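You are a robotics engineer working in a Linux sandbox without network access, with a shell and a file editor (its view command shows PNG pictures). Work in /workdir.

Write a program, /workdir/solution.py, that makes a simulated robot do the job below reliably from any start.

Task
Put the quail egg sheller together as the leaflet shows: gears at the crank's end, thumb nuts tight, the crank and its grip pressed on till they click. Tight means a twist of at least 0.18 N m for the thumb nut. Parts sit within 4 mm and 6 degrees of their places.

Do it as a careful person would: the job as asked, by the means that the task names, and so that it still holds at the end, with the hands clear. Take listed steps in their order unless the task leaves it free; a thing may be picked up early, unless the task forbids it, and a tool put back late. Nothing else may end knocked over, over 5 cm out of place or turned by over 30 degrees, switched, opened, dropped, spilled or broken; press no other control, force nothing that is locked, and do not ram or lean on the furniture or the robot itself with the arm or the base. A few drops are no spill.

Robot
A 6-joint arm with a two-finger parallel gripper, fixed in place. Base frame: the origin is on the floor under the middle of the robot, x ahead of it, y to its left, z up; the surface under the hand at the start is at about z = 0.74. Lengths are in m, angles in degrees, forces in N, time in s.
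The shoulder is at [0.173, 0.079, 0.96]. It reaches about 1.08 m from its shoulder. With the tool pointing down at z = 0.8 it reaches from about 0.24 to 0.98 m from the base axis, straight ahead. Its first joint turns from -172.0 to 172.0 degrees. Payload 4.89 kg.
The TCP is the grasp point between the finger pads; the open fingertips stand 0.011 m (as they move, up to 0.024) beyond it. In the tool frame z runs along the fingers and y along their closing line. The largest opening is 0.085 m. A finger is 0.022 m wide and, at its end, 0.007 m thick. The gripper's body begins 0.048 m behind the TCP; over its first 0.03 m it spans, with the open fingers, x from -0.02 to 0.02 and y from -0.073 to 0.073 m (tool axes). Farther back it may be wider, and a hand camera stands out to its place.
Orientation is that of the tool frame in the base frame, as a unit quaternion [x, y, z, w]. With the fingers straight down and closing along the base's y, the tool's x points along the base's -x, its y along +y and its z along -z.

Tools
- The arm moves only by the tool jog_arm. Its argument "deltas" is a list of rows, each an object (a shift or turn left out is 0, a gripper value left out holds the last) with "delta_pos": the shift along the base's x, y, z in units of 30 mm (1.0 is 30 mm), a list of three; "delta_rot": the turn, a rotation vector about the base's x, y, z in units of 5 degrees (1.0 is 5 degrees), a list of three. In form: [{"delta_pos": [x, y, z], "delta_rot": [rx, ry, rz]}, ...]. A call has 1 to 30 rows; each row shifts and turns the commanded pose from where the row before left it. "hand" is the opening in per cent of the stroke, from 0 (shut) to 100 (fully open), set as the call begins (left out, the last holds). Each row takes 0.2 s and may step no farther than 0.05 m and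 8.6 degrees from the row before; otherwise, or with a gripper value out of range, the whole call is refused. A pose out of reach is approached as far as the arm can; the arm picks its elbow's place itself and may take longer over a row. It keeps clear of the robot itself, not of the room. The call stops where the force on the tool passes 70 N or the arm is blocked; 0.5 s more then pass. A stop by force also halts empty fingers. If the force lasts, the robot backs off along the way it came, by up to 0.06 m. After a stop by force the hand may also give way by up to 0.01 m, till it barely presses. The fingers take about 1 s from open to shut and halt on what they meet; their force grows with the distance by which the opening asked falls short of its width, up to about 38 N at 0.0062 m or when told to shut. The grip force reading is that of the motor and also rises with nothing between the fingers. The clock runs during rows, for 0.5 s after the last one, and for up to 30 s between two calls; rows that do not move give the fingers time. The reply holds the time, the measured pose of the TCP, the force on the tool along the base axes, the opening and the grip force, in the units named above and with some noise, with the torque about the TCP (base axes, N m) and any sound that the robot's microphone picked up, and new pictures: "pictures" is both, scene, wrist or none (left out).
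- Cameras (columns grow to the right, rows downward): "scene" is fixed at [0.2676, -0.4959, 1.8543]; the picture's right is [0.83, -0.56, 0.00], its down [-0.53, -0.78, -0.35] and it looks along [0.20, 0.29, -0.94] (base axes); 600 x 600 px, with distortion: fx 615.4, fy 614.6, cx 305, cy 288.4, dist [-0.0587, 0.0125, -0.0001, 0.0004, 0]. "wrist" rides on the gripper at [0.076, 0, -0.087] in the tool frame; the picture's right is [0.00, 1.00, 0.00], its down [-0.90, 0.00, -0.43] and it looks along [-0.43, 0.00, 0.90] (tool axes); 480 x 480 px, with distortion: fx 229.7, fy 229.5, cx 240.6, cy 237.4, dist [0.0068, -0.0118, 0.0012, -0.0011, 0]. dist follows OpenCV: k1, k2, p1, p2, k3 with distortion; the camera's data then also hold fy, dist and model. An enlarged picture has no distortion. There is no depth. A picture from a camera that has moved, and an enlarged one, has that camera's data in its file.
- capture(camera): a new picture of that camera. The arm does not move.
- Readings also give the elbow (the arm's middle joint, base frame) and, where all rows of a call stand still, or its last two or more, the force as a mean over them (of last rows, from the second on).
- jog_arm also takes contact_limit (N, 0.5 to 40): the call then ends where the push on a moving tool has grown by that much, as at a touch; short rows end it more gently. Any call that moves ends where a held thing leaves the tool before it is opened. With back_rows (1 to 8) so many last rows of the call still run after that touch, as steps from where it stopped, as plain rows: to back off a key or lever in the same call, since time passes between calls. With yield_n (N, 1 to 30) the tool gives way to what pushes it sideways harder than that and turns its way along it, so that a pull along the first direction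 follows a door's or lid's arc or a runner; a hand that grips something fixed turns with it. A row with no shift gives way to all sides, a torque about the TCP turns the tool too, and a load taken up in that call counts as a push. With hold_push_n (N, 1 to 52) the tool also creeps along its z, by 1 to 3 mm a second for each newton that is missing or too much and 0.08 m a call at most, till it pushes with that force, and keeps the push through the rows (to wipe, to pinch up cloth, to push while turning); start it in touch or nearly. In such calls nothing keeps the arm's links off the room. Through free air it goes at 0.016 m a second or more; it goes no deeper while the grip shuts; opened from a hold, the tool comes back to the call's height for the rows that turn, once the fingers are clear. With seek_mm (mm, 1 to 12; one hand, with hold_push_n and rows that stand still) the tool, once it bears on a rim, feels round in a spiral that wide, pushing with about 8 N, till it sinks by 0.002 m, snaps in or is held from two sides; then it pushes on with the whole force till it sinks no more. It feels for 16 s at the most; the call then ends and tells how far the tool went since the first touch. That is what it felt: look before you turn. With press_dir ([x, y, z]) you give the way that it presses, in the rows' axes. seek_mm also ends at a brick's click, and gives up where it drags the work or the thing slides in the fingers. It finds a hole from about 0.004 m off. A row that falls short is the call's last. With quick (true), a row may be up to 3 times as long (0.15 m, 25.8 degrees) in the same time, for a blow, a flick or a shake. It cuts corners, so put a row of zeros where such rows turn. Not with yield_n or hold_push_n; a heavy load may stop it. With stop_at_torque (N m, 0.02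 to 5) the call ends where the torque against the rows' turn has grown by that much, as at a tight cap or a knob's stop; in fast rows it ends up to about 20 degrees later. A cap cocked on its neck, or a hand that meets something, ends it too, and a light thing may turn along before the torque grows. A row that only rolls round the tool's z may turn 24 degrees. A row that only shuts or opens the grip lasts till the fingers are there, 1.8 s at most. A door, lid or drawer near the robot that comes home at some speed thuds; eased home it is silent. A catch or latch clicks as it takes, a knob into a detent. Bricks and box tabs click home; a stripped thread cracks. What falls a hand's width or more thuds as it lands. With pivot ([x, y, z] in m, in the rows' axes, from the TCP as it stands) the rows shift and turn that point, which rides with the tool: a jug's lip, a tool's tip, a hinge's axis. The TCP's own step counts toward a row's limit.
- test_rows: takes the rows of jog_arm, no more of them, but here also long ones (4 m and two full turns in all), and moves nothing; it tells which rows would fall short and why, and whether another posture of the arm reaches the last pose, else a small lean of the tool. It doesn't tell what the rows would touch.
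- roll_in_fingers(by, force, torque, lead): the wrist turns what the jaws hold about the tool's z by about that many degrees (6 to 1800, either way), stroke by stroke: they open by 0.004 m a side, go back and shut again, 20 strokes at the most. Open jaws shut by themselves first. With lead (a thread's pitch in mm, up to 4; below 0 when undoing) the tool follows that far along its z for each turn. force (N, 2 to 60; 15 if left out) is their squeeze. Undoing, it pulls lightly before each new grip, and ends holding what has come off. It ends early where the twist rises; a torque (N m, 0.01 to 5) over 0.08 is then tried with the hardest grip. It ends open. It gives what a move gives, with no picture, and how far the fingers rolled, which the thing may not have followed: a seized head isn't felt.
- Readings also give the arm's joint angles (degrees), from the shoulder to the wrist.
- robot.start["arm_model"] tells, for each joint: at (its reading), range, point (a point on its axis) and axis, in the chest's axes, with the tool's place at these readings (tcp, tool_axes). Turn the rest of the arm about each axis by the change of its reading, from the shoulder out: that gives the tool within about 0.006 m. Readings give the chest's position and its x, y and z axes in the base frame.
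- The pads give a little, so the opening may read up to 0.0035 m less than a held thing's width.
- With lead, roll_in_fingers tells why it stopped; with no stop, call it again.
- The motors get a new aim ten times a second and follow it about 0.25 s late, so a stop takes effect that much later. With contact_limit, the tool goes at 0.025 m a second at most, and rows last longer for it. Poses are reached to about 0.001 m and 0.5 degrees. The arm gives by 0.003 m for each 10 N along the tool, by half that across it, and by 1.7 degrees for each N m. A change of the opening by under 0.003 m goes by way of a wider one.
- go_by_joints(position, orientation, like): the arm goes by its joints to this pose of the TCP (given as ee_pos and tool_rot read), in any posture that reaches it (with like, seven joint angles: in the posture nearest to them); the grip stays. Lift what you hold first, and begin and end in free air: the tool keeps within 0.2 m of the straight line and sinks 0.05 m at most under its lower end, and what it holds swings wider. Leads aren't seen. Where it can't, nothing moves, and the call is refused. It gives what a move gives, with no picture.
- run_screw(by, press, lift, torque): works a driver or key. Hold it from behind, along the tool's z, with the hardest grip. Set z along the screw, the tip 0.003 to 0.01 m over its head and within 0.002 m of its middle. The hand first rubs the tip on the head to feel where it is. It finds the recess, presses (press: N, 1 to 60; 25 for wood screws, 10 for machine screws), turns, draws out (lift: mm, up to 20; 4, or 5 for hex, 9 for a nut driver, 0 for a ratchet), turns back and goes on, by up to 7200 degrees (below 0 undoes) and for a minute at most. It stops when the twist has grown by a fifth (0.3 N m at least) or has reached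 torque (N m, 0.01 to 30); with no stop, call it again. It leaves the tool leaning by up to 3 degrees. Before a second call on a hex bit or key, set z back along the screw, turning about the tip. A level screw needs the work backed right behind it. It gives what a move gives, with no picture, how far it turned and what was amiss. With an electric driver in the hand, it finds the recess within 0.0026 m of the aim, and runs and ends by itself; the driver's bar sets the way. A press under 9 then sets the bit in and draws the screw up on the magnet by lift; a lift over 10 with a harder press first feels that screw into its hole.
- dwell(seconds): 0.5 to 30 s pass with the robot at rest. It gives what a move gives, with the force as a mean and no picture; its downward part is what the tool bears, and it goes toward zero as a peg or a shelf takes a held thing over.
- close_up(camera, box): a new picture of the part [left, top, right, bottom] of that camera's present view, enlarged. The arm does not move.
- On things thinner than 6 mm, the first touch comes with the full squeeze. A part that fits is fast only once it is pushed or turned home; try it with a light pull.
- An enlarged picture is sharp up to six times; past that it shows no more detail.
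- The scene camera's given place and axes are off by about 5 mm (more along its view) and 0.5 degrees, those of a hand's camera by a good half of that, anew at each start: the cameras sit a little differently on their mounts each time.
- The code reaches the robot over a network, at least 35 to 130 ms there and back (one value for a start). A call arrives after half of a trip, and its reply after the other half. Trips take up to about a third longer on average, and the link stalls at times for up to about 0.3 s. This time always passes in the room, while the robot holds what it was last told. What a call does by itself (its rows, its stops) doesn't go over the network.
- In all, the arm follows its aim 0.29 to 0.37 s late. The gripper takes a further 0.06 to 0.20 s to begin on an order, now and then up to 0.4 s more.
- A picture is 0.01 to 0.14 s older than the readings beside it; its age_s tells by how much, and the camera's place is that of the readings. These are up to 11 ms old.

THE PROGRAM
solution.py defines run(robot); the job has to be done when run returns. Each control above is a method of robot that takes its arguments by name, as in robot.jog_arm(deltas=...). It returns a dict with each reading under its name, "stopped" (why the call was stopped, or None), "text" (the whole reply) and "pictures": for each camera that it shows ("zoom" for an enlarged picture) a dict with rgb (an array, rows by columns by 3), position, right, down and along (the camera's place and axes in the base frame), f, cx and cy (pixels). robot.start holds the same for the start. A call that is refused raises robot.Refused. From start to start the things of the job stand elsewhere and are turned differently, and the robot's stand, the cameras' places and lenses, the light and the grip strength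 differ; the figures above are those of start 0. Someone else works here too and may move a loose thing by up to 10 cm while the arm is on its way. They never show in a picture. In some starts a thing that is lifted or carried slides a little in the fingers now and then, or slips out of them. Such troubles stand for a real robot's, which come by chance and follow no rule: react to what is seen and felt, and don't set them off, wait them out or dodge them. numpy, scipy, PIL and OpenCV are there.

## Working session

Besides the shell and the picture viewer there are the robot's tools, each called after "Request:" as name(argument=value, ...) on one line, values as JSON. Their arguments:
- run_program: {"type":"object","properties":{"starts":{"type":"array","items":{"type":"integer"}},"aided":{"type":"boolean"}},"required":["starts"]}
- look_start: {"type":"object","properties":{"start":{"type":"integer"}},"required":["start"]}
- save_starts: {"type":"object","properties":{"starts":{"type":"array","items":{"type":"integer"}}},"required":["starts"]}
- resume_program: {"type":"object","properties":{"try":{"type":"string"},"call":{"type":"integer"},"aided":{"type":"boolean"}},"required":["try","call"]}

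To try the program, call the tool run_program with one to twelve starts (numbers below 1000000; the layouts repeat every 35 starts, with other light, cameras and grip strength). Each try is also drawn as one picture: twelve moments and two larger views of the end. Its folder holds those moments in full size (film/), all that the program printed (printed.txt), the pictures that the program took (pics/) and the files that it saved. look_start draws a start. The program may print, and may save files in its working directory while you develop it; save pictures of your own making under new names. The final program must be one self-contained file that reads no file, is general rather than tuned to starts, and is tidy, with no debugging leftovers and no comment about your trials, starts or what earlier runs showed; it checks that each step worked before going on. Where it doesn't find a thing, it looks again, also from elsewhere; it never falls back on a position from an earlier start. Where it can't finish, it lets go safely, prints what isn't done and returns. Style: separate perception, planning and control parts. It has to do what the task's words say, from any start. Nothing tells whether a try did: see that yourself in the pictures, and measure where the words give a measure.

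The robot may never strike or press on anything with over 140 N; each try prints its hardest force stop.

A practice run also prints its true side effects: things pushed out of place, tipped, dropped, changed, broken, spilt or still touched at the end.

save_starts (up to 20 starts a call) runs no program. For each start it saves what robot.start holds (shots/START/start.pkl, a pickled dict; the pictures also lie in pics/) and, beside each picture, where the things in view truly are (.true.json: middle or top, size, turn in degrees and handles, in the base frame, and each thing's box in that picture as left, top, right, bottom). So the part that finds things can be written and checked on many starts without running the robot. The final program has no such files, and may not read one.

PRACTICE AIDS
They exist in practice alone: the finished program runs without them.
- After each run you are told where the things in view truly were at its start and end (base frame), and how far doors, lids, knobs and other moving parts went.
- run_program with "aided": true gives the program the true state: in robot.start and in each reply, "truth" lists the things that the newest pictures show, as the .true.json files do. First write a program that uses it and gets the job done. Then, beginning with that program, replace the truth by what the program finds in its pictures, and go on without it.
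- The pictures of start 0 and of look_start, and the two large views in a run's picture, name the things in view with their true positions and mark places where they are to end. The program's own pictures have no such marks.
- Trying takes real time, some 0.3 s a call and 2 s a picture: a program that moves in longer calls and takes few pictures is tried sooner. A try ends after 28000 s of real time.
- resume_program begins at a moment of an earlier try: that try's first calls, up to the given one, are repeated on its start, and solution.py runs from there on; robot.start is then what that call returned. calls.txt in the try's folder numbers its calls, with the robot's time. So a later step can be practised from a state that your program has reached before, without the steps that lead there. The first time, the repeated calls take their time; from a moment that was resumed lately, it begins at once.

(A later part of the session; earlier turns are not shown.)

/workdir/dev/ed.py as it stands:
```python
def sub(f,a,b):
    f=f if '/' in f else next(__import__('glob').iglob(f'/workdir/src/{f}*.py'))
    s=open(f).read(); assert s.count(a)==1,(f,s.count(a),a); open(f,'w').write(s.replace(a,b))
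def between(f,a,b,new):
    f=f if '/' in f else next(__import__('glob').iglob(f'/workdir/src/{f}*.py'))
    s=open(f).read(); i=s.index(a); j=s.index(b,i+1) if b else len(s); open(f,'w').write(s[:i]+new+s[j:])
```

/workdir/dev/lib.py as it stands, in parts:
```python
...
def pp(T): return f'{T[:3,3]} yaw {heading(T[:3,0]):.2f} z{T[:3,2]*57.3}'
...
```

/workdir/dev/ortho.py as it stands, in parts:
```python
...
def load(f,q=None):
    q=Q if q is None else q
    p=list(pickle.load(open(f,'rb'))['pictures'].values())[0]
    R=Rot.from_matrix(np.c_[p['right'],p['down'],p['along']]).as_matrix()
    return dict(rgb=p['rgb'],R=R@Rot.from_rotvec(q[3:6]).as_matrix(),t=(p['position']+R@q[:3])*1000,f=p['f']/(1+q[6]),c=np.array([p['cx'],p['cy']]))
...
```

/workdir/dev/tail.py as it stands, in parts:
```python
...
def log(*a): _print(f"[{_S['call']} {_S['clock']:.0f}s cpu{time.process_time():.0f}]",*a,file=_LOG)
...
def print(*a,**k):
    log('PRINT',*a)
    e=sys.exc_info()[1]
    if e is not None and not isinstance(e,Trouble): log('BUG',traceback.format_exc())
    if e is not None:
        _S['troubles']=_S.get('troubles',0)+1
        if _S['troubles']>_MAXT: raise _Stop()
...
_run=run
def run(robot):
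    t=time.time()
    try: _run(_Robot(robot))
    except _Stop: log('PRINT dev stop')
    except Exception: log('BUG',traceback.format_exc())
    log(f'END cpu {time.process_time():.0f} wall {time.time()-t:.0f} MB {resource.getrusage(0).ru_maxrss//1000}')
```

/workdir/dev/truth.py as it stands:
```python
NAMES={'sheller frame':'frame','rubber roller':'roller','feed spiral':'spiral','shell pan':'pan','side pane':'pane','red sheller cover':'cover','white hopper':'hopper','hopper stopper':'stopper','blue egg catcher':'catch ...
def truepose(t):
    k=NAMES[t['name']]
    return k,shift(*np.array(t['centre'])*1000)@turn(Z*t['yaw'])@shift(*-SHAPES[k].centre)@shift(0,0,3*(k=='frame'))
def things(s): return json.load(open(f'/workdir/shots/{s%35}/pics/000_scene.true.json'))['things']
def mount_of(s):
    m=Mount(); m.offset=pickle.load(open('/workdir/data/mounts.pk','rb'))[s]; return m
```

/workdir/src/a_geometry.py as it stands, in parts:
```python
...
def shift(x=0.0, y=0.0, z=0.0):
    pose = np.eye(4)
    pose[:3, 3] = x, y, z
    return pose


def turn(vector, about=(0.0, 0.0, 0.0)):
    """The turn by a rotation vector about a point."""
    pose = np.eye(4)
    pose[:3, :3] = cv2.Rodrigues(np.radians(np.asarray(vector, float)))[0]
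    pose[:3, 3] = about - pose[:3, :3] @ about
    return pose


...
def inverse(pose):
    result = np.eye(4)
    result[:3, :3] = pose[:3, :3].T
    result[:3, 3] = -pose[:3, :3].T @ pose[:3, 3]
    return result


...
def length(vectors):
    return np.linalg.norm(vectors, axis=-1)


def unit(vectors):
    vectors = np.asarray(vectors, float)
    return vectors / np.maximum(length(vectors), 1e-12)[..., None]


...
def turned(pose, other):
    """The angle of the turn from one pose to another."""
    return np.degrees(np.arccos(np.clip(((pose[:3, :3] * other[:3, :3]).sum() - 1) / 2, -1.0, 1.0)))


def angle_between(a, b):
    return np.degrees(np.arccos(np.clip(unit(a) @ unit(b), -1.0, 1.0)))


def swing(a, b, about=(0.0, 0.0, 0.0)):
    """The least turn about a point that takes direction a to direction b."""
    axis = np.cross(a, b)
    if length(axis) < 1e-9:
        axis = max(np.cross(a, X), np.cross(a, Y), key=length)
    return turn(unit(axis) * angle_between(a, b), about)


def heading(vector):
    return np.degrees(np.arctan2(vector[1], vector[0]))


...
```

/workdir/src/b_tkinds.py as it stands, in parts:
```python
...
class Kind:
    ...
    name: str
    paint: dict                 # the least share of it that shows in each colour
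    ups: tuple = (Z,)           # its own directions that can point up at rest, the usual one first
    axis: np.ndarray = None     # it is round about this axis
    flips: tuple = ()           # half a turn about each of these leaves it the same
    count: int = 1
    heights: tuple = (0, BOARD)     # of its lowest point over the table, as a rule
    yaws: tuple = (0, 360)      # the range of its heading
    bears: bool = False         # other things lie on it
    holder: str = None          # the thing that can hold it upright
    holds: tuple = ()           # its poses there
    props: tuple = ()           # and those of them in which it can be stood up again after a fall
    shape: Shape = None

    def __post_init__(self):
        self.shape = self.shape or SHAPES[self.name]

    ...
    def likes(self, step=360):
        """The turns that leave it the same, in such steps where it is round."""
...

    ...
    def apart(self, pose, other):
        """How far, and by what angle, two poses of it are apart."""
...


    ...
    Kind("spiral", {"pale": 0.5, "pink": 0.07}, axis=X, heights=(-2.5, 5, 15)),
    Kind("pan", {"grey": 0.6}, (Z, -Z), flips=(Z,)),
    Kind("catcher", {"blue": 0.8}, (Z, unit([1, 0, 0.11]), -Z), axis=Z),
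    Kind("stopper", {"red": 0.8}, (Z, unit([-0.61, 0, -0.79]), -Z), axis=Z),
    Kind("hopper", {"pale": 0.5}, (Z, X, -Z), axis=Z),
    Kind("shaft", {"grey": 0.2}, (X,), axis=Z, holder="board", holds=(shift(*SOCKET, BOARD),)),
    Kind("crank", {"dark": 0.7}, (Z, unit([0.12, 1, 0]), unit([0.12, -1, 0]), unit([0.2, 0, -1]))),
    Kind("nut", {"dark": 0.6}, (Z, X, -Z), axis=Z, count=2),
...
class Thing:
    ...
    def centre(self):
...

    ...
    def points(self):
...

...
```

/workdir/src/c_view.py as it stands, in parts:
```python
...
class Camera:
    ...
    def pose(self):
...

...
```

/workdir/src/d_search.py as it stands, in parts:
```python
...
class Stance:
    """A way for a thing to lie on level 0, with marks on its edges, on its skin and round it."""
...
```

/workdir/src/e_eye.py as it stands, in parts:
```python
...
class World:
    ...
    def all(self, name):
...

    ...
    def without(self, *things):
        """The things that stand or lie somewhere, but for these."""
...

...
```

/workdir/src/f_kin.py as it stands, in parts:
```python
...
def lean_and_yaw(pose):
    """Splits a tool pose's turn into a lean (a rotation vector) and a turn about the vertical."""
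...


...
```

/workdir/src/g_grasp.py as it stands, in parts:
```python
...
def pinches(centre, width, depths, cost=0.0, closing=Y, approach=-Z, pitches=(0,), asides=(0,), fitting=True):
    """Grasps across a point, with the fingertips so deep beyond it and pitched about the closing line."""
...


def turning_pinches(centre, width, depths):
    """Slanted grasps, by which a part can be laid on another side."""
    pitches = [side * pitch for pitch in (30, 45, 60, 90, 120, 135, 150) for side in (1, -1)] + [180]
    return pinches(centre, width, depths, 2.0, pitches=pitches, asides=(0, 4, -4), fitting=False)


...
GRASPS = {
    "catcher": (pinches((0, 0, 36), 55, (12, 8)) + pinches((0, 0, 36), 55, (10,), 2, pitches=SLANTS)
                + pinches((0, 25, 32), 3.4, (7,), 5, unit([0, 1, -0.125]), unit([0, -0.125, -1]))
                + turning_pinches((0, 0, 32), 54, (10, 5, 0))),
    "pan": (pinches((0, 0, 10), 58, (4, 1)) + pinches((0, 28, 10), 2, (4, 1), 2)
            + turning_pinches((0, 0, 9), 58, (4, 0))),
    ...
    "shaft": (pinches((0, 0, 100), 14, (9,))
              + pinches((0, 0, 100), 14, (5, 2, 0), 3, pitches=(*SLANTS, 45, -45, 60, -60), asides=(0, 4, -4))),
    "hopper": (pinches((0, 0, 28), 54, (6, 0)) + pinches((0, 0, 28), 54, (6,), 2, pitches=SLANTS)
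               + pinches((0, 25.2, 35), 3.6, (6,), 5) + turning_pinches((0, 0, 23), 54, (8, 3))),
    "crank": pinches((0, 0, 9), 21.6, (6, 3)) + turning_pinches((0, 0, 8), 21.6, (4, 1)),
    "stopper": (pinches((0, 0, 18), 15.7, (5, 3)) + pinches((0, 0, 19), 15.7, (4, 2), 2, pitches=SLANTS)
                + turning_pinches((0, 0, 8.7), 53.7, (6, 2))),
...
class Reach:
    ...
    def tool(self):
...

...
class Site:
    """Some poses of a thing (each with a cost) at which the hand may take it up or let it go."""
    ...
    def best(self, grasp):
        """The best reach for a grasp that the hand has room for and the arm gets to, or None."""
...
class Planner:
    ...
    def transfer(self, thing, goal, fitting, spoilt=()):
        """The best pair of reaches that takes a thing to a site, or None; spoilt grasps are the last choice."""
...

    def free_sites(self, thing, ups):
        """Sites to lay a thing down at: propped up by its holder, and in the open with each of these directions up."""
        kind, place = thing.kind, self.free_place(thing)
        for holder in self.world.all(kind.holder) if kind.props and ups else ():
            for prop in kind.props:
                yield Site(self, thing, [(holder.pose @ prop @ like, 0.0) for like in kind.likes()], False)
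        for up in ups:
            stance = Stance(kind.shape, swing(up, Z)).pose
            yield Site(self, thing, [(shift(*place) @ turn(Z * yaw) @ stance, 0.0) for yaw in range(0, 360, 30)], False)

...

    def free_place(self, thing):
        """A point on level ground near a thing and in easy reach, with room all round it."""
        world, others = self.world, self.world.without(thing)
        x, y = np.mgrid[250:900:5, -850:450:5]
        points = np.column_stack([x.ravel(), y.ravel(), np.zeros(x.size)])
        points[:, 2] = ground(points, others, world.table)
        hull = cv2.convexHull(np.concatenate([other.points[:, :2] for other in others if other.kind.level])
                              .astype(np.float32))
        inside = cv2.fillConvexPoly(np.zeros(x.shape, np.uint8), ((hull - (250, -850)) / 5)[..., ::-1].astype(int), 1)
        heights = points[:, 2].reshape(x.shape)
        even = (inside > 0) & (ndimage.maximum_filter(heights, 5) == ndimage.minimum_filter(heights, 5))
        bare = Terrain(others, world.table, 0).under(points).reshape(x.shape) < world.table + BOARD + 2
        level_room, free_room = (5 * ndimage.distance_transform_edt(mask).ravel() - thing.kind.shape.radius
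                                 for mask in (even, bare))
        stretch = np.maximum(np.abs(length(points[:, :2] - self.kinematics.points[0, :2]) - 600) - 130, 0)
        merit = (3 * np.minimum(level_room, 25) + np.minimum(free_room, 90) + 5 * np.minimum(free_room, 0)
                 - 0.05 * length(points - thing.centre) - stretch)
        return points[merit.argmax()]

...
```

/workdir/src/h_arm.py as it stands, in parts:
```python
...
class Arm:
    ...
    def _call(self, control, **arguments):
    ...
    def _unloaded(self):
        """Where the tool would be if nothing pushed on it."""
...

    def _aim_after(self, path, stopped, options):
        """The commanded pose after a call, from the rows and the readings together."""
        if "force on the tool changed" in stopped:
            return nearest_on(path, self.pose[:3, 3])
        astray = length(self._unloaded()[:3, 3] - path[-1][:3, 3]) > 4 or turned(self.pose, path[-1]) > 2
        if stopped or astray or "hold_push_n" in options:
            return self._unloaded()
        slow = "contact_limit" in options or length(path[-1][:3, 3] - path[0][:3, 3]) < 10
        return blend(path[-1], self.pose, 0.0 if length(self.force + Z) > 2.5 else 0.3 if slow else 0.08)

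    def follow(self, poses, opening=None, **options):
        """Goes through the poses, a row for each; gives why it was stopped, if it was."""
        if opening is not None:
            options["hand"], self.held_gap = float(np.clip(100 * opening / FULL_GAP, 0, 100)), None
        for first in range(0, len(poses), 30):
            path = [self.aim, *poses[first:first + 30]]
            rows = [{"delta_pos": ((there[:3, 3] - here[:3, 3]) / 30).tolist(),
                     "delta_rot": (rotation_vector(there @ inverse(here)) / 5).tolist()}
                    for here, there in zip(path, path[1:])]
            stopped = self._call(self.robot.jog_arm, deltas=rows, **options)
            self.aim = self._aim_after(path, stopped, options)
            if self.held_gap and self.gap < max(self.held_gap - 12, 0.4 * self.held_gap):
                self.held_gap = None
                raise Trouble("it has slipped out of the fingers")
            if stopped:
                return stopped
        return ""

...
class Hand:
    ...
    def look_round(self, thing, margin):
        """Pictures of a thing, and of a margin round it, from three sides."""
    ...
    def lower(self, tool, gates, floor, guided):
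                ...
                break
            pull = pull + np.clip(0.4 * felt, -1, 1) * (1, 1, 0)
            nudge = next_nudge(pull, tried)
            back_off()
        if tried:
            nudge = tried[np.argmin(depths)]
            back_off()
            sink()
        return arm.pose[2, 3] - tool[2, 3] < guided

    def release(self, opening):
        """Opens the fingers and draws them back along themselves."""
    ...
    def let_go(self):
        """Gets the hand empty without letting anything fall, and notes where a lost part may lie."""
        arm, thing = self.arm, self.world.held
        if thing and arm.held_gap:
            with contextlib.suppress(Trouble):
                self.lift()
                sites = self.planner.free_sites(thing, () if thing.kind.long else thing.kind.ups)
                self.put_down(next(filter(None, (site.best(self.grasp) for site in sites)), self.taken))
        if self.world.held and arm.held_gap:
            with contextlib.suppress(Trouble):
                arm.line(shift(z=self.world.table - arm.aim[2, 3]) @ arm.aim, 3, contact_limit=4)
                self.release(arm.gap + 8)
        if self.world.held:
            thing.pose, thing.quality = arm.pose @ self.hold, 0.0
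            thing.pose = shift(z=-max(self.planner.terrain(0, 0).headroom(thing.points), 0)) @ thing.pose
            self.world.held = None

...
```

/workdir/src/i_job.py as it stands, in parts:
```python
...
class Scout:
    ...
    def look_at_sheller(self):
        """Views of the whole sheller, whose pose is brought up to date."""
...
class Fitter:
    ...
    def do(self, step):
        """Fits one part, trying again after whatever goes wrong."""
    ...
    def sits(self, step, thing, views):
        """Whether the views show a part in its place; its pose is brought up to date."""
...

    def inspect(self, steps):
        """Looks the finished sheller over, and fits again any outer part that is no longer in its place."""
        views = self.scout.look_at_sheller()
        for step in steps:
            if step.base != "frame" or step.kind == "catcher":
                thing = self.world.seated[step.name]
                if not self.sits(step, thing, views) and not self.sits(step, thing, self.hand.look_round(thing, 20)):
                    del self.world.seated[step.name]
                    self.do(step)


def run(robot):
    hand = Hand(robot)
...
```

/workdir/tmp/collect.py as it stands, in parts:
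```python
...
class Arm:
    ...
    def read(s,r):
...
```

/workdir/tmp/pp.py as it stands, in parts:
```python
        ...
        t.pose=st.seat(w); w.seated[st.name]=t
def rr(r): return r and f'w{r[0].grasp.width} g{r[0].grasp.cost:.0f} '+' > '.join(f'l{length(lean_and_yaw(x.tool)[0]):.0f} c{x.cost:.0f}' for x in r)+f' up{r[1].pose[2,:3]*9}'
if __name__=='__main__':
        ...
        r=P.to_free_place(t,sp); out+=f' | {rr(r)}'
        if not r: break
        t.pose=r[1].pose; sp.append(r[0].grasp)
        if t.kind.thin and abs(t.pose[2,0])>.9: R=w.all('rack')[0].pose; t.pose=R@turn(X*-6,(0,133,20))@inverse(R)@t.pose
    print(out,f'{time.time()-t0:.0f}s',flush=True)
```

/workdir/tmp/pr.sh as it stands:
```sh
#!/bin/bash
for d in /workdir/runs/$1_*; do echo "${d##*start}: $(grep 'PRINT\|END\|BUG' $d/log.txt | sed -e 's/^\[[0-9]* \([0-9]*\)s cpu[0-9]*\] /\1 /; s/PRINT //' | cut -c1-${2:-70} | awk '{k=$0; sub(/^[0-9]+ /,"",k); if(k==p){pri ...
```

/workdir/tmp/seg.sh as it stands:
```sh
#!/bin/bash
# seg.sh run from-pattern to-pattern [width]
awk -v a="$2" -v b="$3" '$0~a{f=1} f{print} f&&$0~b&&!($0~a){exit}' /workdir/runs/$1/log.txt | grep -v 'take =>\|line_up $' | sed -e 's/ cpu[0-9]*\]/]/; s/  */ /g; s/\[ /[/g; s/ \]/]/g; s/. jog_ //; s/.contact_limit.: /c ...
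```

```bash
cd /workdir && cat > tmp/ev.sh <<'E'
#!/bin/bash
# ev.sh run from to [width]: events only, with view numbers
awk -v a="$2" -v b="$3" '$0~a{f=1} f{print} f&&$0~b&&!($0~a){exit}' /workdir/runs/$1/log.txt | grep -v "\]   \. \|line_up\|lower to\|track_sheller => moved 0" | sed -e 's/^\[[0-9]* \([0-9]*\)s cpu[0-9]*\]/\1s/; s/  */ /g; s/\[ /[/g; s/ \]/]/g; s/ => / /' | awk '/take view/{v=$NF; next} {print "v"v, $0}' | cut -c1-${4:-150}
E
chmod +x tmp/ev.sh; tmp/ev.sh 015_start3 '= hopper' '= crank'; tmp/ev.sh 015_start7 '= spiral' '= first pane';  tmp/ev.sh 015_start7 '= second nut' '= shaft'; tmp/ev.sh 015_start21 '= first pane' '= second pane'
```

```text
v 1012s do ======== hopper
v127 1021s study True hopper q0.88 c[430.1 -306.7 760.8] yaw -139.4 up[-0. -0. 57.3] true-est [-0.1 -0.3 0.2] tilt 0 yaw -93.0
v127 1021s to_seat width 54 gcost 0.0 [430.1 -306.7 782.1] lean[0. -0.] yaw -34 open 72 rise 0 cost 1.1 -> [647.6 -143.4 874.8] lean[0. 0.1] yaw -11 o
v128 1026s PRINT hopper: the hopper has been moved
v137 1048s examine 20 hopper q0.25 c[431.3 -318.8 766.7] yaw 50.3 up[52.5 -17. 15.4] true-est [70.7 10.8 -5.7] tilt 0 yaw -93.0
v140 1055s examine 130 hopper q0.81 c[502.4 -307.8 760.7] yaw -167.8 up[0. 0. 57.3] true-est [-0.4 -0.2 0.3] tilt 0 yaw -93.0
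v143 1066s study True hopper q0.86 c[502.4 -307.9 761.] yaw 7.8 up[-0. 0. 57.3] true-est [-0.4 -0.1 0.] tilt 0 yaw -93.0
v143 1066s to_seat width 54 gcost 0.0 [502.4 -307.9 782.2] lean[0. 0.] yaw -37 open 72 rise 0 cost 1.1 -> [647.6 -143.5 874.8] lean[0. 0.1] yaw -11 op
v147 1085s look_at_held hopper q0.82 change [0.1 0.1 -0.2] r[-0.2 -0.1 0.] true-est [-0.3 -0. -0.4] tilt 0 yaw -66.0
v147 1092s lower True hopper calls 2 off [0.6 -1.1 0.2]
v150 1102s sits True hopper q0.93 off [0.7 -0.6 -0.] r[-0. -0. 0.] true-est [0. 0.1 -0.] tilt 0 yaw -66.0
v150 1102s do ======== crank
v 324s do ======== spiral
v69 332s study True spiral q0.70 c[617.5 72.4 771.1] yaw -83.6 up[-0.1 6.4 56.9] true-est [-0.5 -0.4 -0.1] tilt 0 yaw -84.0
v69 332s to_seat width 19 gcost 0.0 [615.9 67.2 790.2] lean[0.8 -6.4] yaw -84 open 37 rise 0 cost 1.5 -> [709.3 -261.6 832.9] lean[0. 0.] yaw -91 open
v70 341s PRINT spiral: the fingers met something on the way to the spiral
v89 383s take_stock frame 0.59 [684 -230 800]; leaflet 0.59 [927 -222 872]; rack 0.55 [637 74 758]; board 0.64 [648 -525 755]; cover 0.74 [734 -525 76
v92 392s study True spiral q0.69 c[617. 72.1 770.7] yaw -83.6 up[-0.1 -9.3 56.5] true-est [-0. -0.1 0.3] tilt 0 yaw -84.0
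v92 392s to_seat width 19 gcost 0.0 [615.7 66.8 789.9] lean[0.8 -5.6] yaw 96 open 37 rise 0 cost 1.5 -> [709. -261.8 832.9] lean[0. 0.] yaw 89 open 31
v93 405s PRINT spiral: it has slipped out of the fingers
v102 427s examine 130 spiral q0.64 c[617. 72.4 771.4] yaw -83.6 up[0. 30.4 48.6] true-est [-0. -0.4 -0.4] tilt 23 yaw -84.0
v105 436s study True spiral q0.67 c[617.1 72.3 770.9] yaw -83.7 up[0. 26.7 50.7] true-est [-0.1 -0.3 0.1] tilt 23 yaw -84.0
v105 436s to_seat width 19 gcost 0.6 [618.4 67.4 791.6] lean[-0.3 2.2] yaw -84 open 37 rise 0 cost 1.4 -> [709.1 -261.9 834.4] lean[0. 0.] yaw -91 ope
v109 459s look_at_held spiral q0.60 change [0.4 0. 3.4] r[0. -1.1 -0.1] true-est [-0.1 -0.2 -0.6] tilt 22 yaw -91.0
v109 474s lower True spiral calls 3 off [0.2 0.3 0.6]
v112 484s sits True spiral q0.69 off [0.1 0.1 -0.1] r[0. 0.1 0.] true-est [0.6 0.6 0.4] tilt 23 yaw -91.0
v112 484s do ======== first pane
v 906s do ======== second nut
v155 913s study True nut q0.81 c[537.9 -490. 758.2] yaw -141.1 up[-0. 0. 57.3] true-est [0.1 -0. -0.2] tilt 0 yaw -90.0
v155 913s to_seat width 27.4 gcost 0.0 [537.9 -490. 779.] lean[-0. -0.] yaw -36 open 45 rise 0 cost 1.4 -> [645.7 -160.7 868.9] lean[0. 0.] yaw -16 op
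v156 916s PRINT second nut: the nut has been moved
v165 941s examine 20 nut q0.02 c[512.8 -492.9 757.6] yaw 145.4 up[14.2 -20.4 51.6] true-est [19.2 -71.1 0.4] tilt 0 yaw -101.0
v168 950s examine 130 nut q0.75 c[531.4 -563.8 758.1] yaw 2.4 up[-0. 0. 57.3] true-est [0.6 -0.2 -0.1] tilt 0 yaw -101.0
v171 960s study True nut q0.79 c[531.4 -563.6 758.3] yaw 23.9 up[0. 0. 57.3] true-est [0.6 -0.4 -0.3] tilt 0 yaw -101.0
v171 960s to_seat width 27.4 gcost 0.0 [531.4 -563.6 779.1] lean[0. -0.] yaw -51 open 45 rise 0 cost 1.4 -> [645.6 -160.7 868.9] lean[0. 0.] yaw -16 o
v175 979s look_at_held nut q0.76 change [-1.3 -0.1 -0.] r[-0. 0. 0.] true-est [-0.3 0.5 0.5] tilt 0 yaw -66.0
v175 999s lower True nut calls 11 off [-0.4 -0.1 6.1]
v178 1198s sits True second nut q0.82 off [0.4 -0.9 0.4] r[-0.1 0.1 -0.] true-est [0.2 -0. -0.5] tilt 0 yaw -98.0
v178 1198s do ======== shaft
v 384s do ======== first pane
v73 394s study True pane q0.71 c[813.4 128.4 789.8] yaw -91.1 up[-0. 0. 57.3] true-est [-0.4 -0.4 0.2] tilt 0 yaw -91.0
v73 394s to_seat width 3 gcost 0.0 [813.4 128.4 840.9] lean[0. -0.] yaw 89 open 21 rise 0 cost 1.9 -> [781.8 -206.8 844.4] lean[-0. -0.] yaw -92 open 
v77 419s look_at_held pane q0.55 change [-2.8 0. -0.] r[-0. -0. 0.1] true-est [0.3 3.1 -0.] tilt 0 yaw 88.0
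v77 471s lower False pane calls 30 off [-1.1 -0.5 80.8]
v77 471s PRINT first pane: it does not go in
v77 473s put_down [813.4 128.4 840.9] lean[0. -0.] yaw 89 open 21 rise 0 cost 1.9
v78 481s look_at_held pane q0.61 change [-0.9 -0.3 0.] r[0.2 -0. -0.] true-est [-0. -4.1 0.4] tilt 0 yaw -91.0
v78 501s lower True pane calls 6 off [0.1 -0.9 0.5]
v87 525s study True pane q0.71 c[812.8 123.8 789.4] yaw 88.9 up[0. -0. 57.3] true-est [0.2 0.2 0.6] tilt 0 yaw -91.0
v87 525s to_seat width 3 gcost 0.0 [812.7 123.8 840.5] lean[0. -0.] yaw 89 open 21 rise 0 cost 2.0 -> [781.7 -207.2 844.4] lean[-0. -0.] yaw -92 open 
v91 546s look_at_held pane q0.75 change [-0.9 -0.2 -0.] r[0.4 -0. -0.1] true-est [0.1 0.5 0.2] tilt 0 yaw 88.0
v91 581s lower True pane calls 16 off [-1.2 -0.5 33.7]
v94 592s sits True first pane q0.63 off [-0. -0.4 0.1] r[-0.3 0.2 -0.1] true-est [0.5 -0.8 0.6] tilt 0 yaw 88.0
v94 592s do ======== second pane
```

```bash
cd /workdir && tmp/seg.sh 015_start7 '= spiral' 'slipped' 190 | grep -B4 PRINT; for s in 7 20 34; do grep -B2 "slipped" runs/015_start$s/log.txt | sed -e 's/ cpu[0-9]*\]/]/; s/  */ /g; s/ T \[[^]]*\]//' | cut -c1-170; done; tmp/ev.sh 015_start20 'slipped' '= stopper' 130;  tmp/ev.sh 015_start34 'first nut: it has sl' 'sits' 130; tmp/ev.sh 015_start34 'shaft: it has sl' 'sits' 130
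```

```text
[179 335s] 5 [55.5 99.4 -122.6] {'hand': 43.53} -> [614.1 63.4 829.8] F [0.6 -0.4 -0.3] T [0.01,0.02,0.0] gap 37.3 j75.7 
[181 336s] 4 [-0.9 3.5 -15.8] {cl5} -> [611.2 69.8 815.5] F [0.6 0. 0.] T [-0.02,-0.02,0.02] gap 37.3 j76.3 
[182 339s] 10 [3.2 -0.5 -24.3] {cl5} -> [613.8 69.2 791.5] F [-0.4 1. 0.3] T [0.02,0.01,-0.01] gap 37.3 j76.3 
[183 341s] 4 [-3.3 -0.4 29.8] -> [611. 68.4 821.1] F [0.1 0. 0.3] T [0.0,0.0,0.01] gap 37.3 j76.2 
[183 341s] PRINT spiral: the fingers met something on the way to the spiral
--
[227 399s] 4 [1.8 0.1 -17.9] {cl5} -> [613.9 64.5 813.] F [0. -0.5 -1.] T [0.0,0.02,0.0] gap 37.4 j-104.3 
[228 402s] 10 [2.2 0.9 -23.7] {cl5} -> [616.3 66. 789.4] F [0.3 0.7 0.8] T [-0.02,0.02,0.01] gap 37.4 j-104.1 
[229 404s] 1 [0. 0. 0.] {'hand': 0.0} -> [616.3 66. 789.4] F [0.1 -0.1 -0.] T [-0.07,0.0,0.0] gap 20.5 j-104.1 
[230 405s] 5 [0. 0. 20.] {cl9} -> [616. 66.4 810.7] F [0. 0.2 0.2] T [0.0,0.01,-0.02] gap 5.1 j-104.0 
[230 405s] PRINT spiral: it has slipped out of the fingers
[95 187s] . jog_ 5 [ 0. 0. 20.] {'contact_limit': 9} -> [517.2 60.7 809. ] F [ 0.1 0.2 -0.7] gap 21.5 j74.6 
[96 189s] . jog_ 12 [ 68.6 -314.5 117.3] -> [545.3 -66.8 857.5] F [-1. -0.1 -1. ] gap 0.1 j63.5 row 8: the held thing left the tool; the commanded pose is now the measure
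[96 189s] PRINT first roller: it has slipped out of the fingers
--
[229 404s] . jog_ 1 [0. 0. 0.] {'hand': 0.0} -> [616.3 66. 789.4] F [ 0.1 -0.1 -0. ] gap 20.5 j-104.1 
[230 405s] . jog_ 5 [ 0. 0. 20.] {'contact_limit': 9} -> [616. 66.4 810.7] F [0. 0.2 0.2] gap 5.1 j-104.0 
[230 405s] PRINT spiral: it has slipped out of the fingers
[401 1109s] . jog_ 5 [ 0. 0. 20.] {'contact_limit': 9} -> [ 567.9 -525. 795.9] F [0.6 0. 0. ] gap 14.4 j33.6 
[402 1110s] . jog_ 10 [ 31.2 223. 146.3] -> [ 567.6 -525. 795.9] F [ 0.9 0.5 -1.2] gap 0.2 j33.5 row 1: the held thing left the tool; the commanded pose is now the measur
[402 1110s] PRINT crank: it has slipped out of the fingers
[290 554s] . jog_ 5 [ 0. 0. 20.] {'contact_limit': 9} -> [ 433.8 -448.1 789.9] F [-0.4 -0.6 -0.6] gap 27.5 j-64.0 
[291 557s] . jog_ 10 [187.4 133.4 141.6] -> [ 624.4 -314.3 930.8] F [ 1. -0.5 0.7] gap 0.2 j-25.0 row 10: the held thing left the tool; the commanded pose is now the meas
[291 557s] PRINT first nut: it has slipped out of the fingers
--
[438 1138s] take => view 141
[439 1139s] . jog_ 4 [19. 98.4 -0. ] -> [ 692.1 -37.4 1016.9] F [0.6 0.3 0.4] gap 0.0 j-4.5 heard: thud
[439 1139s] PRINT shaft: it has slipped out of the fingers
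v 1110s PRINT crank: it has slipped out of the fingers
v146 1134s examine 130 crank q0.58 c[567. -537.7 762.1] yaw -89.4 up[-0. 0. 57.3] true-est [1. -0.3 -0.1] tilt 0 yaw -89.0
v149 1148s study True crank q0.77 c[567.1 -537.8 762.5] yaw -89.5 up[-0. 0. 57.3] true-est [0.9 -0.2 -0.5] tilt 0 yaw -89.0
v149 1148s to_seat width 21.6 gcost 0.0 [567. -521.3 777.1] lean[0. -0.] yaw 91 open 40 rise 0 cost 2.3 -> [651.2 -354.4 889.] lea
v153 1173s look_at_held crank q0.82 change [0.3 0. -0.1] r[-0.4 0. -0.4] true-est [0.4 -0. -0.4] tilt 0 yaw -87.0
v153 1179s lower True crank calls 2 off [-0.1 0.4 3.6]
v156 1194s sits True crank q0.80 off [0.1 -0.4 0.6] r[0.2 0.2 0.1] true-est [1. 0.3 0.2] tilt 0 yaw -87.0
v156 1194s do ======== stopper
v 557s PRINT first nut: it has slipped out of the fingers
v106 576s examine 130 nut q0.62 c[529. -354.5 754.8] yaw 79.8 up[33.3 -11.6 -45.1] true-est [0. -0.5 0.2] tilt 143 yaw 14.0
v109 587s study True nut q0.76 c[529.3 -354.7 754.9] yaw 78.7 up[32.5 -12.4 -45.5] true-est [-0.3 -0.3 0.1] tilt 143 yaw 14.0
v109 587s to_seat None
v109 587s to_free_place width 27.4 gcost 2.8 [529.7 -350.1 772.5] lean[-23. -0.5] yaw -80 open 45 rise 0 cost 2.7 -> [480. -226.3 
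v110 607s put_down [480. -226.3 768.1] lean[30. -0.] yaw -90 open 39 rise 0 cost 3.6
v111 610s look_at_held nut q0.87 change [0.1 -0.1 0.1] r[-0.1 -0.3 0.1] true-est [0.2 0.3 -1.3] tilt 93 yaw 0.0
v111 617s lower True nut calls 2 off [-0.5 0.6 1.2]
v114 627s study True nut q0.74 c[481.5 -215. 753.7] yaw 67.5 up[57.3 -0.2 -0.4] true-est [-0.5 -0. -0.7] tilt 90 yaw 0.0
v114 627s to_seat None
v114 627s to_free_place width 27.4 gcost 3.2 [481.5 -194.6 764.5] lean[-60.4 0.2] yaw 90 open 45 rise 0 cost 5.5 -> [469.1 -215. 7
v115 649s put_down [469.1 -215. 768.9] lean[-0. -30.] yaw 0 open 39 rise 0 cost 3.2
v116 655s look_at_held nut q0.83 change [-0.9 -0. -0.] r[0.2 -0.1 -0.1] true-est [-0.1 0.1 -0.7] tilt 0 yaw -89.0
v116 662s lower True nut calls 2 off [0.3 -0.3 0.7]
v119 672s study True nut q0.84 c[480.1 -215.4 748.8] yaw -8.5 up[0. 0. 57.3] true-est [-0.1 -0.6 -0.8] tilt 0 yaw -89.0
v119 672s to_seat width 27.4 gcost 0.0 [480.1 -215.4 769.5] lean[0. -0.] yaw -24 open 45 rise 0 cost 1.4 -> [688.2 -281.9 869.4] l
v123 690s look_at_held nut q0.75 change [-0.4 -0.1 -0.1] r[-0.1 0. 0.] true-est [-0.7 0.4 -0.7] tilt 0 yaw -82.0
v123 706s lower True nut calls 8 off [1. -0.1 5.9]
v126 890s sits True first nut q0.82 off [0.1 -0.7 -0.1] r[-0.1 -0. 0.] true-est [-0. -0. -0.6] tilt 0 yaw -123.0
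v 1139s PRINT shaft: it has slipped out of the fingers
v150 1160s examine 130 shaft q0.37 c[598.8 12.8 758.5] yaw -173.8 up[53.8 19.8 1.3] true-est [-1.8 -0.8 -1.5] tilt 90 yaw -118.0
v153 1168s study True shaft q0.58 c[596.6 12.5 757.4] yaw -173.2 up[52.3 23.3 0.6] true-est [0.4 -0.5 -0.4] tilt 90 yaw -118.0
v153 1168s to_seat width 14 gcost 5.0 [593.8 64.4 778.9] lean[-29.9 2.5] yaw 97 open 24 rise 0 cost 5.4 -> [663.3 -77.7 866.1] lea
v157 1198s look_at_held shaft q0.74 change [-4.4 -1.6 7.1] r[0.7 -8.3 -1.2] true-est [-0.6 0.3 -0.1] tilt 9 yaw 150.0
v157 1212s lower True shaft calls 3 off [1.2 -1. 9.5]
v160 1222s sits True shaft q0.75 off [-0.1 -0.8 0.1] r[-0.1 0. 0.] true-est [-0.5 0.3 -0.] tilt 0 yaw 146.0
```

```bash
cd /workdir && cat > tmp/lag.py <<'E'
exec(open('dev/lib.py').read())
for r in sorted(glob.glob('runs/'+sys.argv[1]+'_*')):
    D=[pickle.load(open(f,'rb')) for f in glob.glob(r+'/v/*.pkl')]
    P=np.array([(inverse(d['tool'])@d['reported'])[:3,3] for d in D if d['tool'] is not None]); e=length(P-np.median(P,0)); print(r[14:],np.percentile(e,[50,90,99,100]),end='; ')
E
python tmp/lag.py 015; tmp/seg.sh 015_start7 '= spiral' 'PRINT' 110 | head -8
```

```text
0 [0.33 0.58 0.84 0.9 ]; 1 [0.36 0.61 0.98 1.02]; 16 [0.33 0.56 0.8  0.84]; 17 [0.31 0.53 0.63 0.84]; 2 [0.32 0.53 0.71 0.77]; 20 [0.3  0.53 0.75 0.79]; 21 [0.33 0.55 0.68 0.72]; 23 [0.37 0.62 0.81 0.98]; 25 [0.33 0.53 0.63 0.66]; 3 [0.3  0.49 0.67 0.74]; 34 [0.31 0.53 0.71 0.81]; 7 [0.34 0.56 0.75 1.06]; [172 324s] do ======== spiral
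[173 327s] 9 [-52.6 330. -23.2] {'hand': 100.0} -> [617.8 81.6 991.4] F [0.8 0.4 -0.3] T [-0.02,0.01,-0.04] ga
[175 330s] 7 [61.6 -114.9 -35.9] {'hand': 100.0} -> [677.2 -35.4 955.9] F [0.8 -0.2 -0.4] T [0.01,0.01,-0.03] 
[177 332s] 7 [-123. 0.3 -1.2] {'hand': 100.0} -> [556.3 -34.5 954.8] F [0.5 1.1 -0.3] T [0.01,0.03,0.02] gap 8
[178 332s] study => True spiral q0.70 c[617.5 72.4 771.1] yaw -83.6 up[-0.1 6.4 56.9] true-est [-0.5 -0.4 -0.1
[178 332s] to_seat => width 19 gcost 0.0 [615.9 67.2 790.2] lean[0.8 -6.4] yaw -84 open 37 rise 0 cost 1.5 -> 
[179 335s] 5 [55.5 99.4 -122.6] {'hand': 43.53} -> [614.1 63.4 829.8] F [0.6 -0.4 -0.3] T [0.01,0.02,0.0] gap 
[181 336s] 4 [-0.9 3.5 -15.8] {cl5} -> [611.2 69.8 815.5] F [0.6 0. 0.] T [-0.02,-0.02,0.02] gap 37.3 j76.3 
```

```bash
cd /workdir && python - <<'E'
exec(open('dev/ed.py').read())
sub('tmp/pp.py',"        if not r: break\n","""        if not r:
            S=Site(P,t,[(t.pose@l,0.) for l in t.kind.likes(15)],True); G=[g for g in GRASPS[t.kind.name] if S.best(g)]; F=list(P.free_sites(t,t.kind.ups))[-1]
            out+=f' takes {len(G)} leaves {sum(bool(F.best(g)) for g in G)} place {P.free_place(t)} near {sorted((round(cKDTree(o.points[o.points[:,2]>t.points[:,2].min()+3]).query(t.points)[0].min()),o.kind.name) for o in w.without(t))[:2]}'; break
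""")
E
python tmp/pp.py first_pane 0 1 6 10 11 34 | cut -c1-160; python tmp/pp.py shaft 0 1 11| cut -c1-160
```

```text
1 [ 516. -111.  741.] | None takes 0 leaves 0 place [605. 180. 750.] near [(9, 'frame'), (45, 'pan')] 1s
6 [ 619. -107.  741.] | None takes 0 leaves 0 place [655. 115. 750.] near [(3, 'frame'), (39, 'pan')] 1s
10 [590. -25. 741.] | None takes 2 leaves 0 place [640. 190. 750.] near [(9, 'frame'), (14, 'rack')] 1s
11 [595.  92. 751.] | None takes 6 leaves 0 place [610. 120. 750.] near [(4, 'rack'), (19, 'pane')] 1s
34 [595. 113. 751.] | None takes 8 leaves 0 place [595.  80. 750.] near [(7, 'pane'), (8, 'rack')] 1s
1 [ 611. -392.  757.] | None takes 0 leaves 0 place [ 655. -395.  750.] near [(28, 'hopper'), (63, 'frame')] 2s
11 [ 669. -452.  757.] | None takes 0 leaves 0 place [620. 120. 750.] near [(28, 'hopper'), (37, 'board')] 2s
```

```bash
cd /workdir && for d in runs/015_*; do awk '/= inspect/{f=1} f&&/sits =>/{printf "%s %s %s; ",substr($6,1,1),$7,$8}' $d/log.txt; echo; done; grep -h "sits => " runs/015_*/log.txt | awk '{k=$7; if(k=="first"||k=="second"){k=$8;q=$9}else q=$8; if(!(k in m)||q<m[k])m[k]=q} END{for(k in m)printf "%s %s; ",k,m[k]}'; echo; grep -h "study => " runs/015_*/log.txt | awk '{k=$7;q=$8; if(!(k in m)||q<m[k])m[k]=q} END{for(k in m)printf "%s %s; ",k,m[k]}'; echo; grep -h "track_sheller" runs/015_*/log.txt | awk '{print $9}' | sort | head -3 | tr '\n' ' '; for d in runs/015_*; do grep -c take_stock $d/log.txt; done | tr '\n' ' '
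```

```text
T catcher q0.76; T hopper q0.36; T crank q0.57; T stopper q0.69; F grip q0.00; T grip q0.89; 
T catcher q0.78; F hopper q0.33; T hopper q0.38; T crank q0.49; T stopper q0.65; T grip q0.69; 
T catcher q0.80; T hopper q0.59; T crank q0.60; T stopper q0.63; T grip q0.72; 
T catcher q0.77; T hopper q0.50; T crank q0.59; T stopper q0.61; T grip q0.72; 
T catcher q0.66; F hopper q0.31; T hopper q0.44; T crank q0.49; T stopper q0.55; T grip q0.63; 
T catcher q0.71; T hopper q0.68; T crank q0.53; T stopper q0.62; T grip q0.67; 
T catcher q0.68; F hopper q0.34; T hopper q0.38; T crank q0.44; T stopper q0.57; T grip q0.59; 
T catcher q0.77; T hopper q0.45; T crank q0.51; T stopper q0.66; T grip q0.70; 
T catcher q0.68; T hopper q0.43; T crank q0.62; T stopper q0.62; T grip q0.87; 
T catcher q0.83; T hopper q0.78; T crank q0.63; T stopper q0.65; F grip q0.00; T grip q0.82; 
T catcher q0.81; T hopper q0.67; T crank q0.75; T stopper q0.71; T grip q0.72; 
T catcher q0.77; T hopper q0.51; T crank q0.57; T stopper q0.67; T grip q0.79; 
pan q0.58; hopper q0.31; shaft q0.71; nut q0.73; catcher q0.66; stopper q0.55; roller q0.55; spiral q0.57; crank q0.44; cover q0.68; grip q0.00; pane q0.50; 
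pan q0.56; hopper q0.79; shaft q0.58; nut q0.59; catcher q0.76; stopper q0.78; roller q0.47; spiral q0.51; crank q0.64; cover q0.76; grip q0.41; pane q0.59; 
q0.52 q0.53 q0.53 1 1 1 1 2 1 2 1 1 1 1 2 
```

```bash
cd /workdir && cp -r src old/src_015 && python - <<'E'
exec(open('dev/ed.py').read())
between('i_','    def inspect(','\n\ndef run(','''    def inspect(self, steps):
        """Looks the finished sheller over, and fits again any outer part that is no longer in its place."""
        views = self.scout.look_at_sheller()
        for top in (step for step in steps if step.kind in ("catcher", "stopper", "grip")):
            thing = self.world.seated[top.name]
            if not self.sits(top, thing, views) and not self.sits(top, thing, self.hand.look_round(thing, 20)):
                again = [step for step in steps if step.name in (top.base, top.name)]
                for step in again:
                    del self.world.seated[step.name]
                for step in again:
                    self.do(step)
''')
sub('h_','''        return arm.pose[2, 3] - tool[2, 3] < guided

''','''        return arm.pose[2, 3] - tool[2, 3] < guided + 2.5

''')
sub('h_','''        astray = length(self._unloaded()[:3, 3] - path[-1][:3, 3]) > 4 or turned(self.pose, path[-1]) > 2
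        if stopped or astray or "hold_push_n" in options:
''','''        if stopped or self._astray(path[-1]) or "hold_push_n" in options:
''')
sub('h_','''    def _aim_after(''','''    def _astray(self, aim):
        return length(self._unloaded()[:3, 3] - aim[:3, 3]) > 4 or turned(self.pose, aim) > 2

    def _aim_after(''')
sub('h_','''            self.aim = self._aim_after(path, stopped, options)
''','''            if not stopped and "hold_push_n" not in options and self._astray(path[-1]):
                stopped = self._call(self.robot.jog_arm, deltas=[{}] * 3)
            self.aim = self._aim_after(path, stopped, options)
''')
sub('b_t','''    bears: bool = False ''','''    topples: float = 0          # a tilt from which it falls back the right way up
    bears: bool = False ''')
sub('b_t','''(Z, -Z), flips=(Z,)),''','''(Z, -Z), flips=(Z,), topples=62),''')
sub('b_t','''-0.79]), -Z), axis=Z),''','''-0.79]), -Z), axis=Z, topples=50),''')
sub('b_t','unit([0.12, 1, 0]), unit([0.12, -1, 0])','unit([-0.12, 1, 0]), unit([-0.12, -1, 0])')
sub('g_','''def turning_pinches(centre, width, depths):''','''def turning_pinches(centre, width, depths, closing=Y):''')
sub('g_','''depths, 2.0, pitches=pitches,''','''depths, 2.0, closing, pitches=pitches,''')
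sub('g_','''    "crank": pinches((0, 0, 9), 21.6, (6, 3)) + turning_pinches((0, 0, 8), 21.6, (4, 1)),
''','''    "crank": (pinches((0, 0, 9), 21.6, (6, 3)) + turning_pinches((0, 0, 8), 21.6, (4, 1))
              + turning_pinches((16.5, 0, 5), 54.6, (4, 1), X)),
''')
sub('g_','''45, -45, 60, -60), asides=(0, 4, -4))),
''','''45, -45, 60, -60), asides=(0, 4, -4))
              + turning_pinches((0, 0, 86), 14, (5, 2)) + turning_pinches((0, 0, 33), 14, (4,))),
''')
between('g_','    def free_sites(','    def free_place(','''    def prop_sites(self, thing):
        """The sites at which a thing's holder can prop it up."""
        for holder, prop in itertools.product(self.world.all(thing.kind.holder), thing.kind.props):
            yield Site(self, thing, [(holder.pose @ prop @ like, 0.0) for like in thing.kind.likes()], False)

    def open_sites(self, thing):
        """Sites in the open for a thing, the right way up first, and best turned otherwise than it is now."""
        kind, place = thing.kind, self.free_place(thing)
        ups = [*kind.ups] + [-up for up in kind.ups if kind.thin] + [turn(Y * kind.topples)[:3, 2]] * bool(kind.topples)
        for up in sorted(ups, key=lambda up: angle_between(up, kind.ups[0])):
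            stance = Stance(kind.shape, swing(up, Z)).pose
            poses = [shift(*place) @ turn(Z * yaw) @ stance for yaw in range(0, 360, 30)]
            yield Site(self, thing, [(pose, 3.0 * (kind.apart(pose, thing.pose)[1] < 70)) for pose in poses], False)

    def to_free_place(self, thing, spoilt=()):
        """Reaches that lay a thing down elsewhere, as nearly the right way up as one move can."""
        sites = itertools.chain(self.prop_sites(thing), self.open_sites(thing))
        return next(filter(None, (self.transfer(thing, site, False, spoilt) for site in sites)), None)

''')
sub('h_','''self.planner.free_sites(thing, () if thing.kind.long else thing.kind.ups)''','''() if thing.kind.long else self.planner.open_sites(thing)''')
sub('tmp/pp.py','F=list(P.free_sites(t,t.kind.ups))[-1]','F=list(P.open_sites(t))[-1]')
sub('tmp/pp.py','''        if t.kind.thin and''','''        if t.kind.topples and t.pose[2,2]>.3: t.pose=shift(*t.centre[:2],t.points[:,2].min())@turn(Z*heading(t.pose[:3,0]))
        if t.kind.thin and''')
sub('tmp/pp.py',"""' > '.join(f'l{length(lean_and_yaw(x.tool)[0]):.0f} c{x.cost:.0f}' for x in r)+f' up{r[1].pose[2,:3]*9}'""","""'>'.join(f'{length(lean_and_yaw(x.tool)[0]):.0f}' for x in r)+f' t{angle_between(r[1].pose[2,:3],Z):.0f}'""")
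E
(for a in "first_pane 0" "shaft 0" "pan 1" "grip 2"; do echo $a; python tmp/pp.py $a 1 6 10 11 34 | cut -c1-150; done > tmp/o2) & for a in "stopper 1" "stopper 2" "crank 1" "crank 3"; do echo $a; python tmp/pp.py $a 1 6 10 11| cut -c1-150; done; wait; cat tmp/o2; tmp/ev.sh 015_start17 '= grip' 'to_seat' 120;  tmp/ev.sh 015_start20 '= grip' 'to_seat' 120
```

```text
stopper 1
1 [ 608. -325.  764.] | w53.7 g3 11>8 t142 | w53.7 g2 52>40 t50 SEAT w15.7 g0 0>0 t0 8s
6 [ 706. -439.  764.] | w53.7 g2 52>40 t50 SEAT w15.7 g0 0>0 t0 2s
10 [ 683. -365.  764.] | w53.7 g4 58>40 t50 SEAT w15.7 g0 0>0 t0 3s
11 [ 553. -264.  754.] | w53.7 g2 8>8 t142 | w53.7 g2 52>40 t50 SEAT w15.7 g0 0>0 t0 6s
stopper 2
1 [ 527. -359.  763.] | w53.7 g2 30>8 t142 | w53.7 g2 52>40 t50 SEAT w15.7 g0 0>0 t0 7s
6 [ 706. -439.  763.] | w53.7 g2 30>8 t142 | w53.7 g3 54>40 t50 SEAT w15.7 g0 0>0 t0 15s
10 [ 683. -365.  763.] | w53.7 g2 30>8 t142 | w53.7 g4 58>40 t50 SEAT w15.7 g0 0>0 t0 11s
11 [ 553. -264.  753.] | w53.7 g2 30>8 t142 | w53.7 g2 52>40 t50 SEAT w15.7 g0 0>0 t0 11s
crank 1
1 [ 554. -335.  759.] | w54.6 g3 7>7 t90 | w54.6 g4 7>7 t90 | w54.6 g3 7>7 t90 | w54.6 g4 7>7 t90 2s
6 [ 679. -476.  759.] | w54.6 g3 7>7 t90 | w54.6 g3 7>7 t90 | w54.6 g4 7>7 t90 | w54.6 g4 7>7 t90 3s
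10 [ 631. -349.  759.] | w54.6 g3 7>7 t90 | w54.6 g3 7>7 t90 | w54.6 g4 7>7 t90 | w54.6 g4 7>7 t90 2s
11 [ 584. -446.  759.] | w54.6 g3 7>7 t90 | w54.6 g3 7>7 t90 | w54.6 g4 7>7 t90 | w54.6 g4 7>7 t90 2s
crank 3
1 [ 534. -258.  749.] | w54.6 g4 32>32 t169 | w54.6 g2 11>11 t169 | w54.6 g2 11>11 t169 | w54.6 g3 11>11 t169 14s
6 [ 679. -476.  759.] | w54.6 g2 11>11 t169 | w54.6 g2 11>11 t169 | w54.6 g3 11>11 t169 | w21.6 g2 11>11 t169 18s
10 [ 631. -349.  759.] | w54.6 g2 11>11 t169 | w21.6 g2 11>11 t169 | w54.6 g2 11>11 t169 | w21.6 g2 11>11 t169 15s
11 [ 584. -446.  759.] | w54.6 g2 11>11 t169 | w54.6 g2 11>11 t169 | w54.6 g3 11>11 t169 | w21.6 g2 11>11 t169 14s
first_pane 0
1 [ 516. -111.  741.] | None takes 0 leaves 0 place [605. 180. 750.] near [(9, 'frame'), (45, 'pan')] 1s
6 [ 619. -107.  741.] | None takes 0 leaves 0 place [655. 115. 750.] near [(3, 'frame'), (39, 'pan')] 1s
10 [590. -25. 741.] | w80 g11 0>0 t90 | w80 g8 25>57 t90 SEAT w3 g4 59>32 t0 2s
11 [595.  92. 751.] | w80 g8 0>0 t90 | w80 g8 40>42 t90 SEAT w3 g4 59>32 t0 2s
34 [595. 113. 751.] | w80 g8 0>0 t90 | w80 g8 40>42 t90 SEAT w3 g4 47>45 t0 1s
shaft 0
1 [ 611. -392.  757.] | w14 g3 0>0 t90 | w14 g2 0>0 t90 | w14 g3 0>0 t90 | w14 g2 0>0 t90 11s
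6 [ 713. -509.  757.] SEAT w14 g5 30>60 t0 8s
10 [ 701. -419.  757.] SEAT w14 g5 30>60 t0 9s
11 [ 669. -452.  757.] | w14 g2 0>0 t90 SEAT w14 g5 30>60 t0 6s
34 [ 537. -492.  757.] SEAT w14 g5 30>60 t0 7s
pan 1
1 [ 729. -118.  749.] | None takes 0 leaves 0 place [640. 170. 750.] near [(8, 'frame'), (14, 'leaflet')] 1s
6 [ 587. -107.  749.] | None takes 0 leaves 0 place [740. -85. 740.] near [(10, 'frame'), (48, 'catcher')] 1s
10 [674. 180. 759.] | None takes 0 leaves 0 place [ 585. -145.  740.] near [(15, 'rack'), (15, 'spiral')] 1s
11 [ 500. -226.  749.] | None takes 0 leaves 0 place [ 250. -465.  740.] near [(6, 'frame'), (15, 'stopper')] 1s
34 [848. 182. 749.] | w58 g4 60>58 t62 SEAT w58 g0 0>0 t0 1s
grip 2
1 [ 486. -316.  764.] | w17.9 g4 60>30 t90 | w17.9 g5 60>30 t0 SEAT w17.9 g0 0>0 t0 14s
6 [ 661. -478.  764.] | w17.9 g4 60>30 t90 | w17.9 g2 0>0 t90 | w17.9 g4 30>60 t0 SEAT w17.9 g0 0>0 t0 22s
10 [ 547. -439.  764.] | w17.9 g4 60>30 t90 | w17.9 g5 45>45 t0 SEAT w17.9 g0 0>0 t0 10s
11 [ 514. -418.  764.] | w17.9 g4 60>30 t90 | w17.9 g5 60>30 t0 SEAT w17.9 g0 0>0 t0 9s
34 [ 368. -514.  754.] | w17.9 g4 60>30 t90 | w17.9 g5 45>45 t0 SEAT w17.9 g0 0>0 t0 8s
v 1391s do ======== grip
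v166 1399s study True grip q0.77 c[424.3 -478.4 749.2] yaw -12.3 up[57.3 0.3 1.7] true-est [0.7 0.4 -0.2] tilt 89 yaw 85
v166 1399s to_seat None
v 1246s do ======== grip
v169 1256s study True grip q0.73 c[476.4 -524.5 749.1] yaw -89.6 up[55.5 14.1 0.2] true-est [0.6 -0.5 -0.1] tilt 90 yaw 
v169 1256s to_seat None
```

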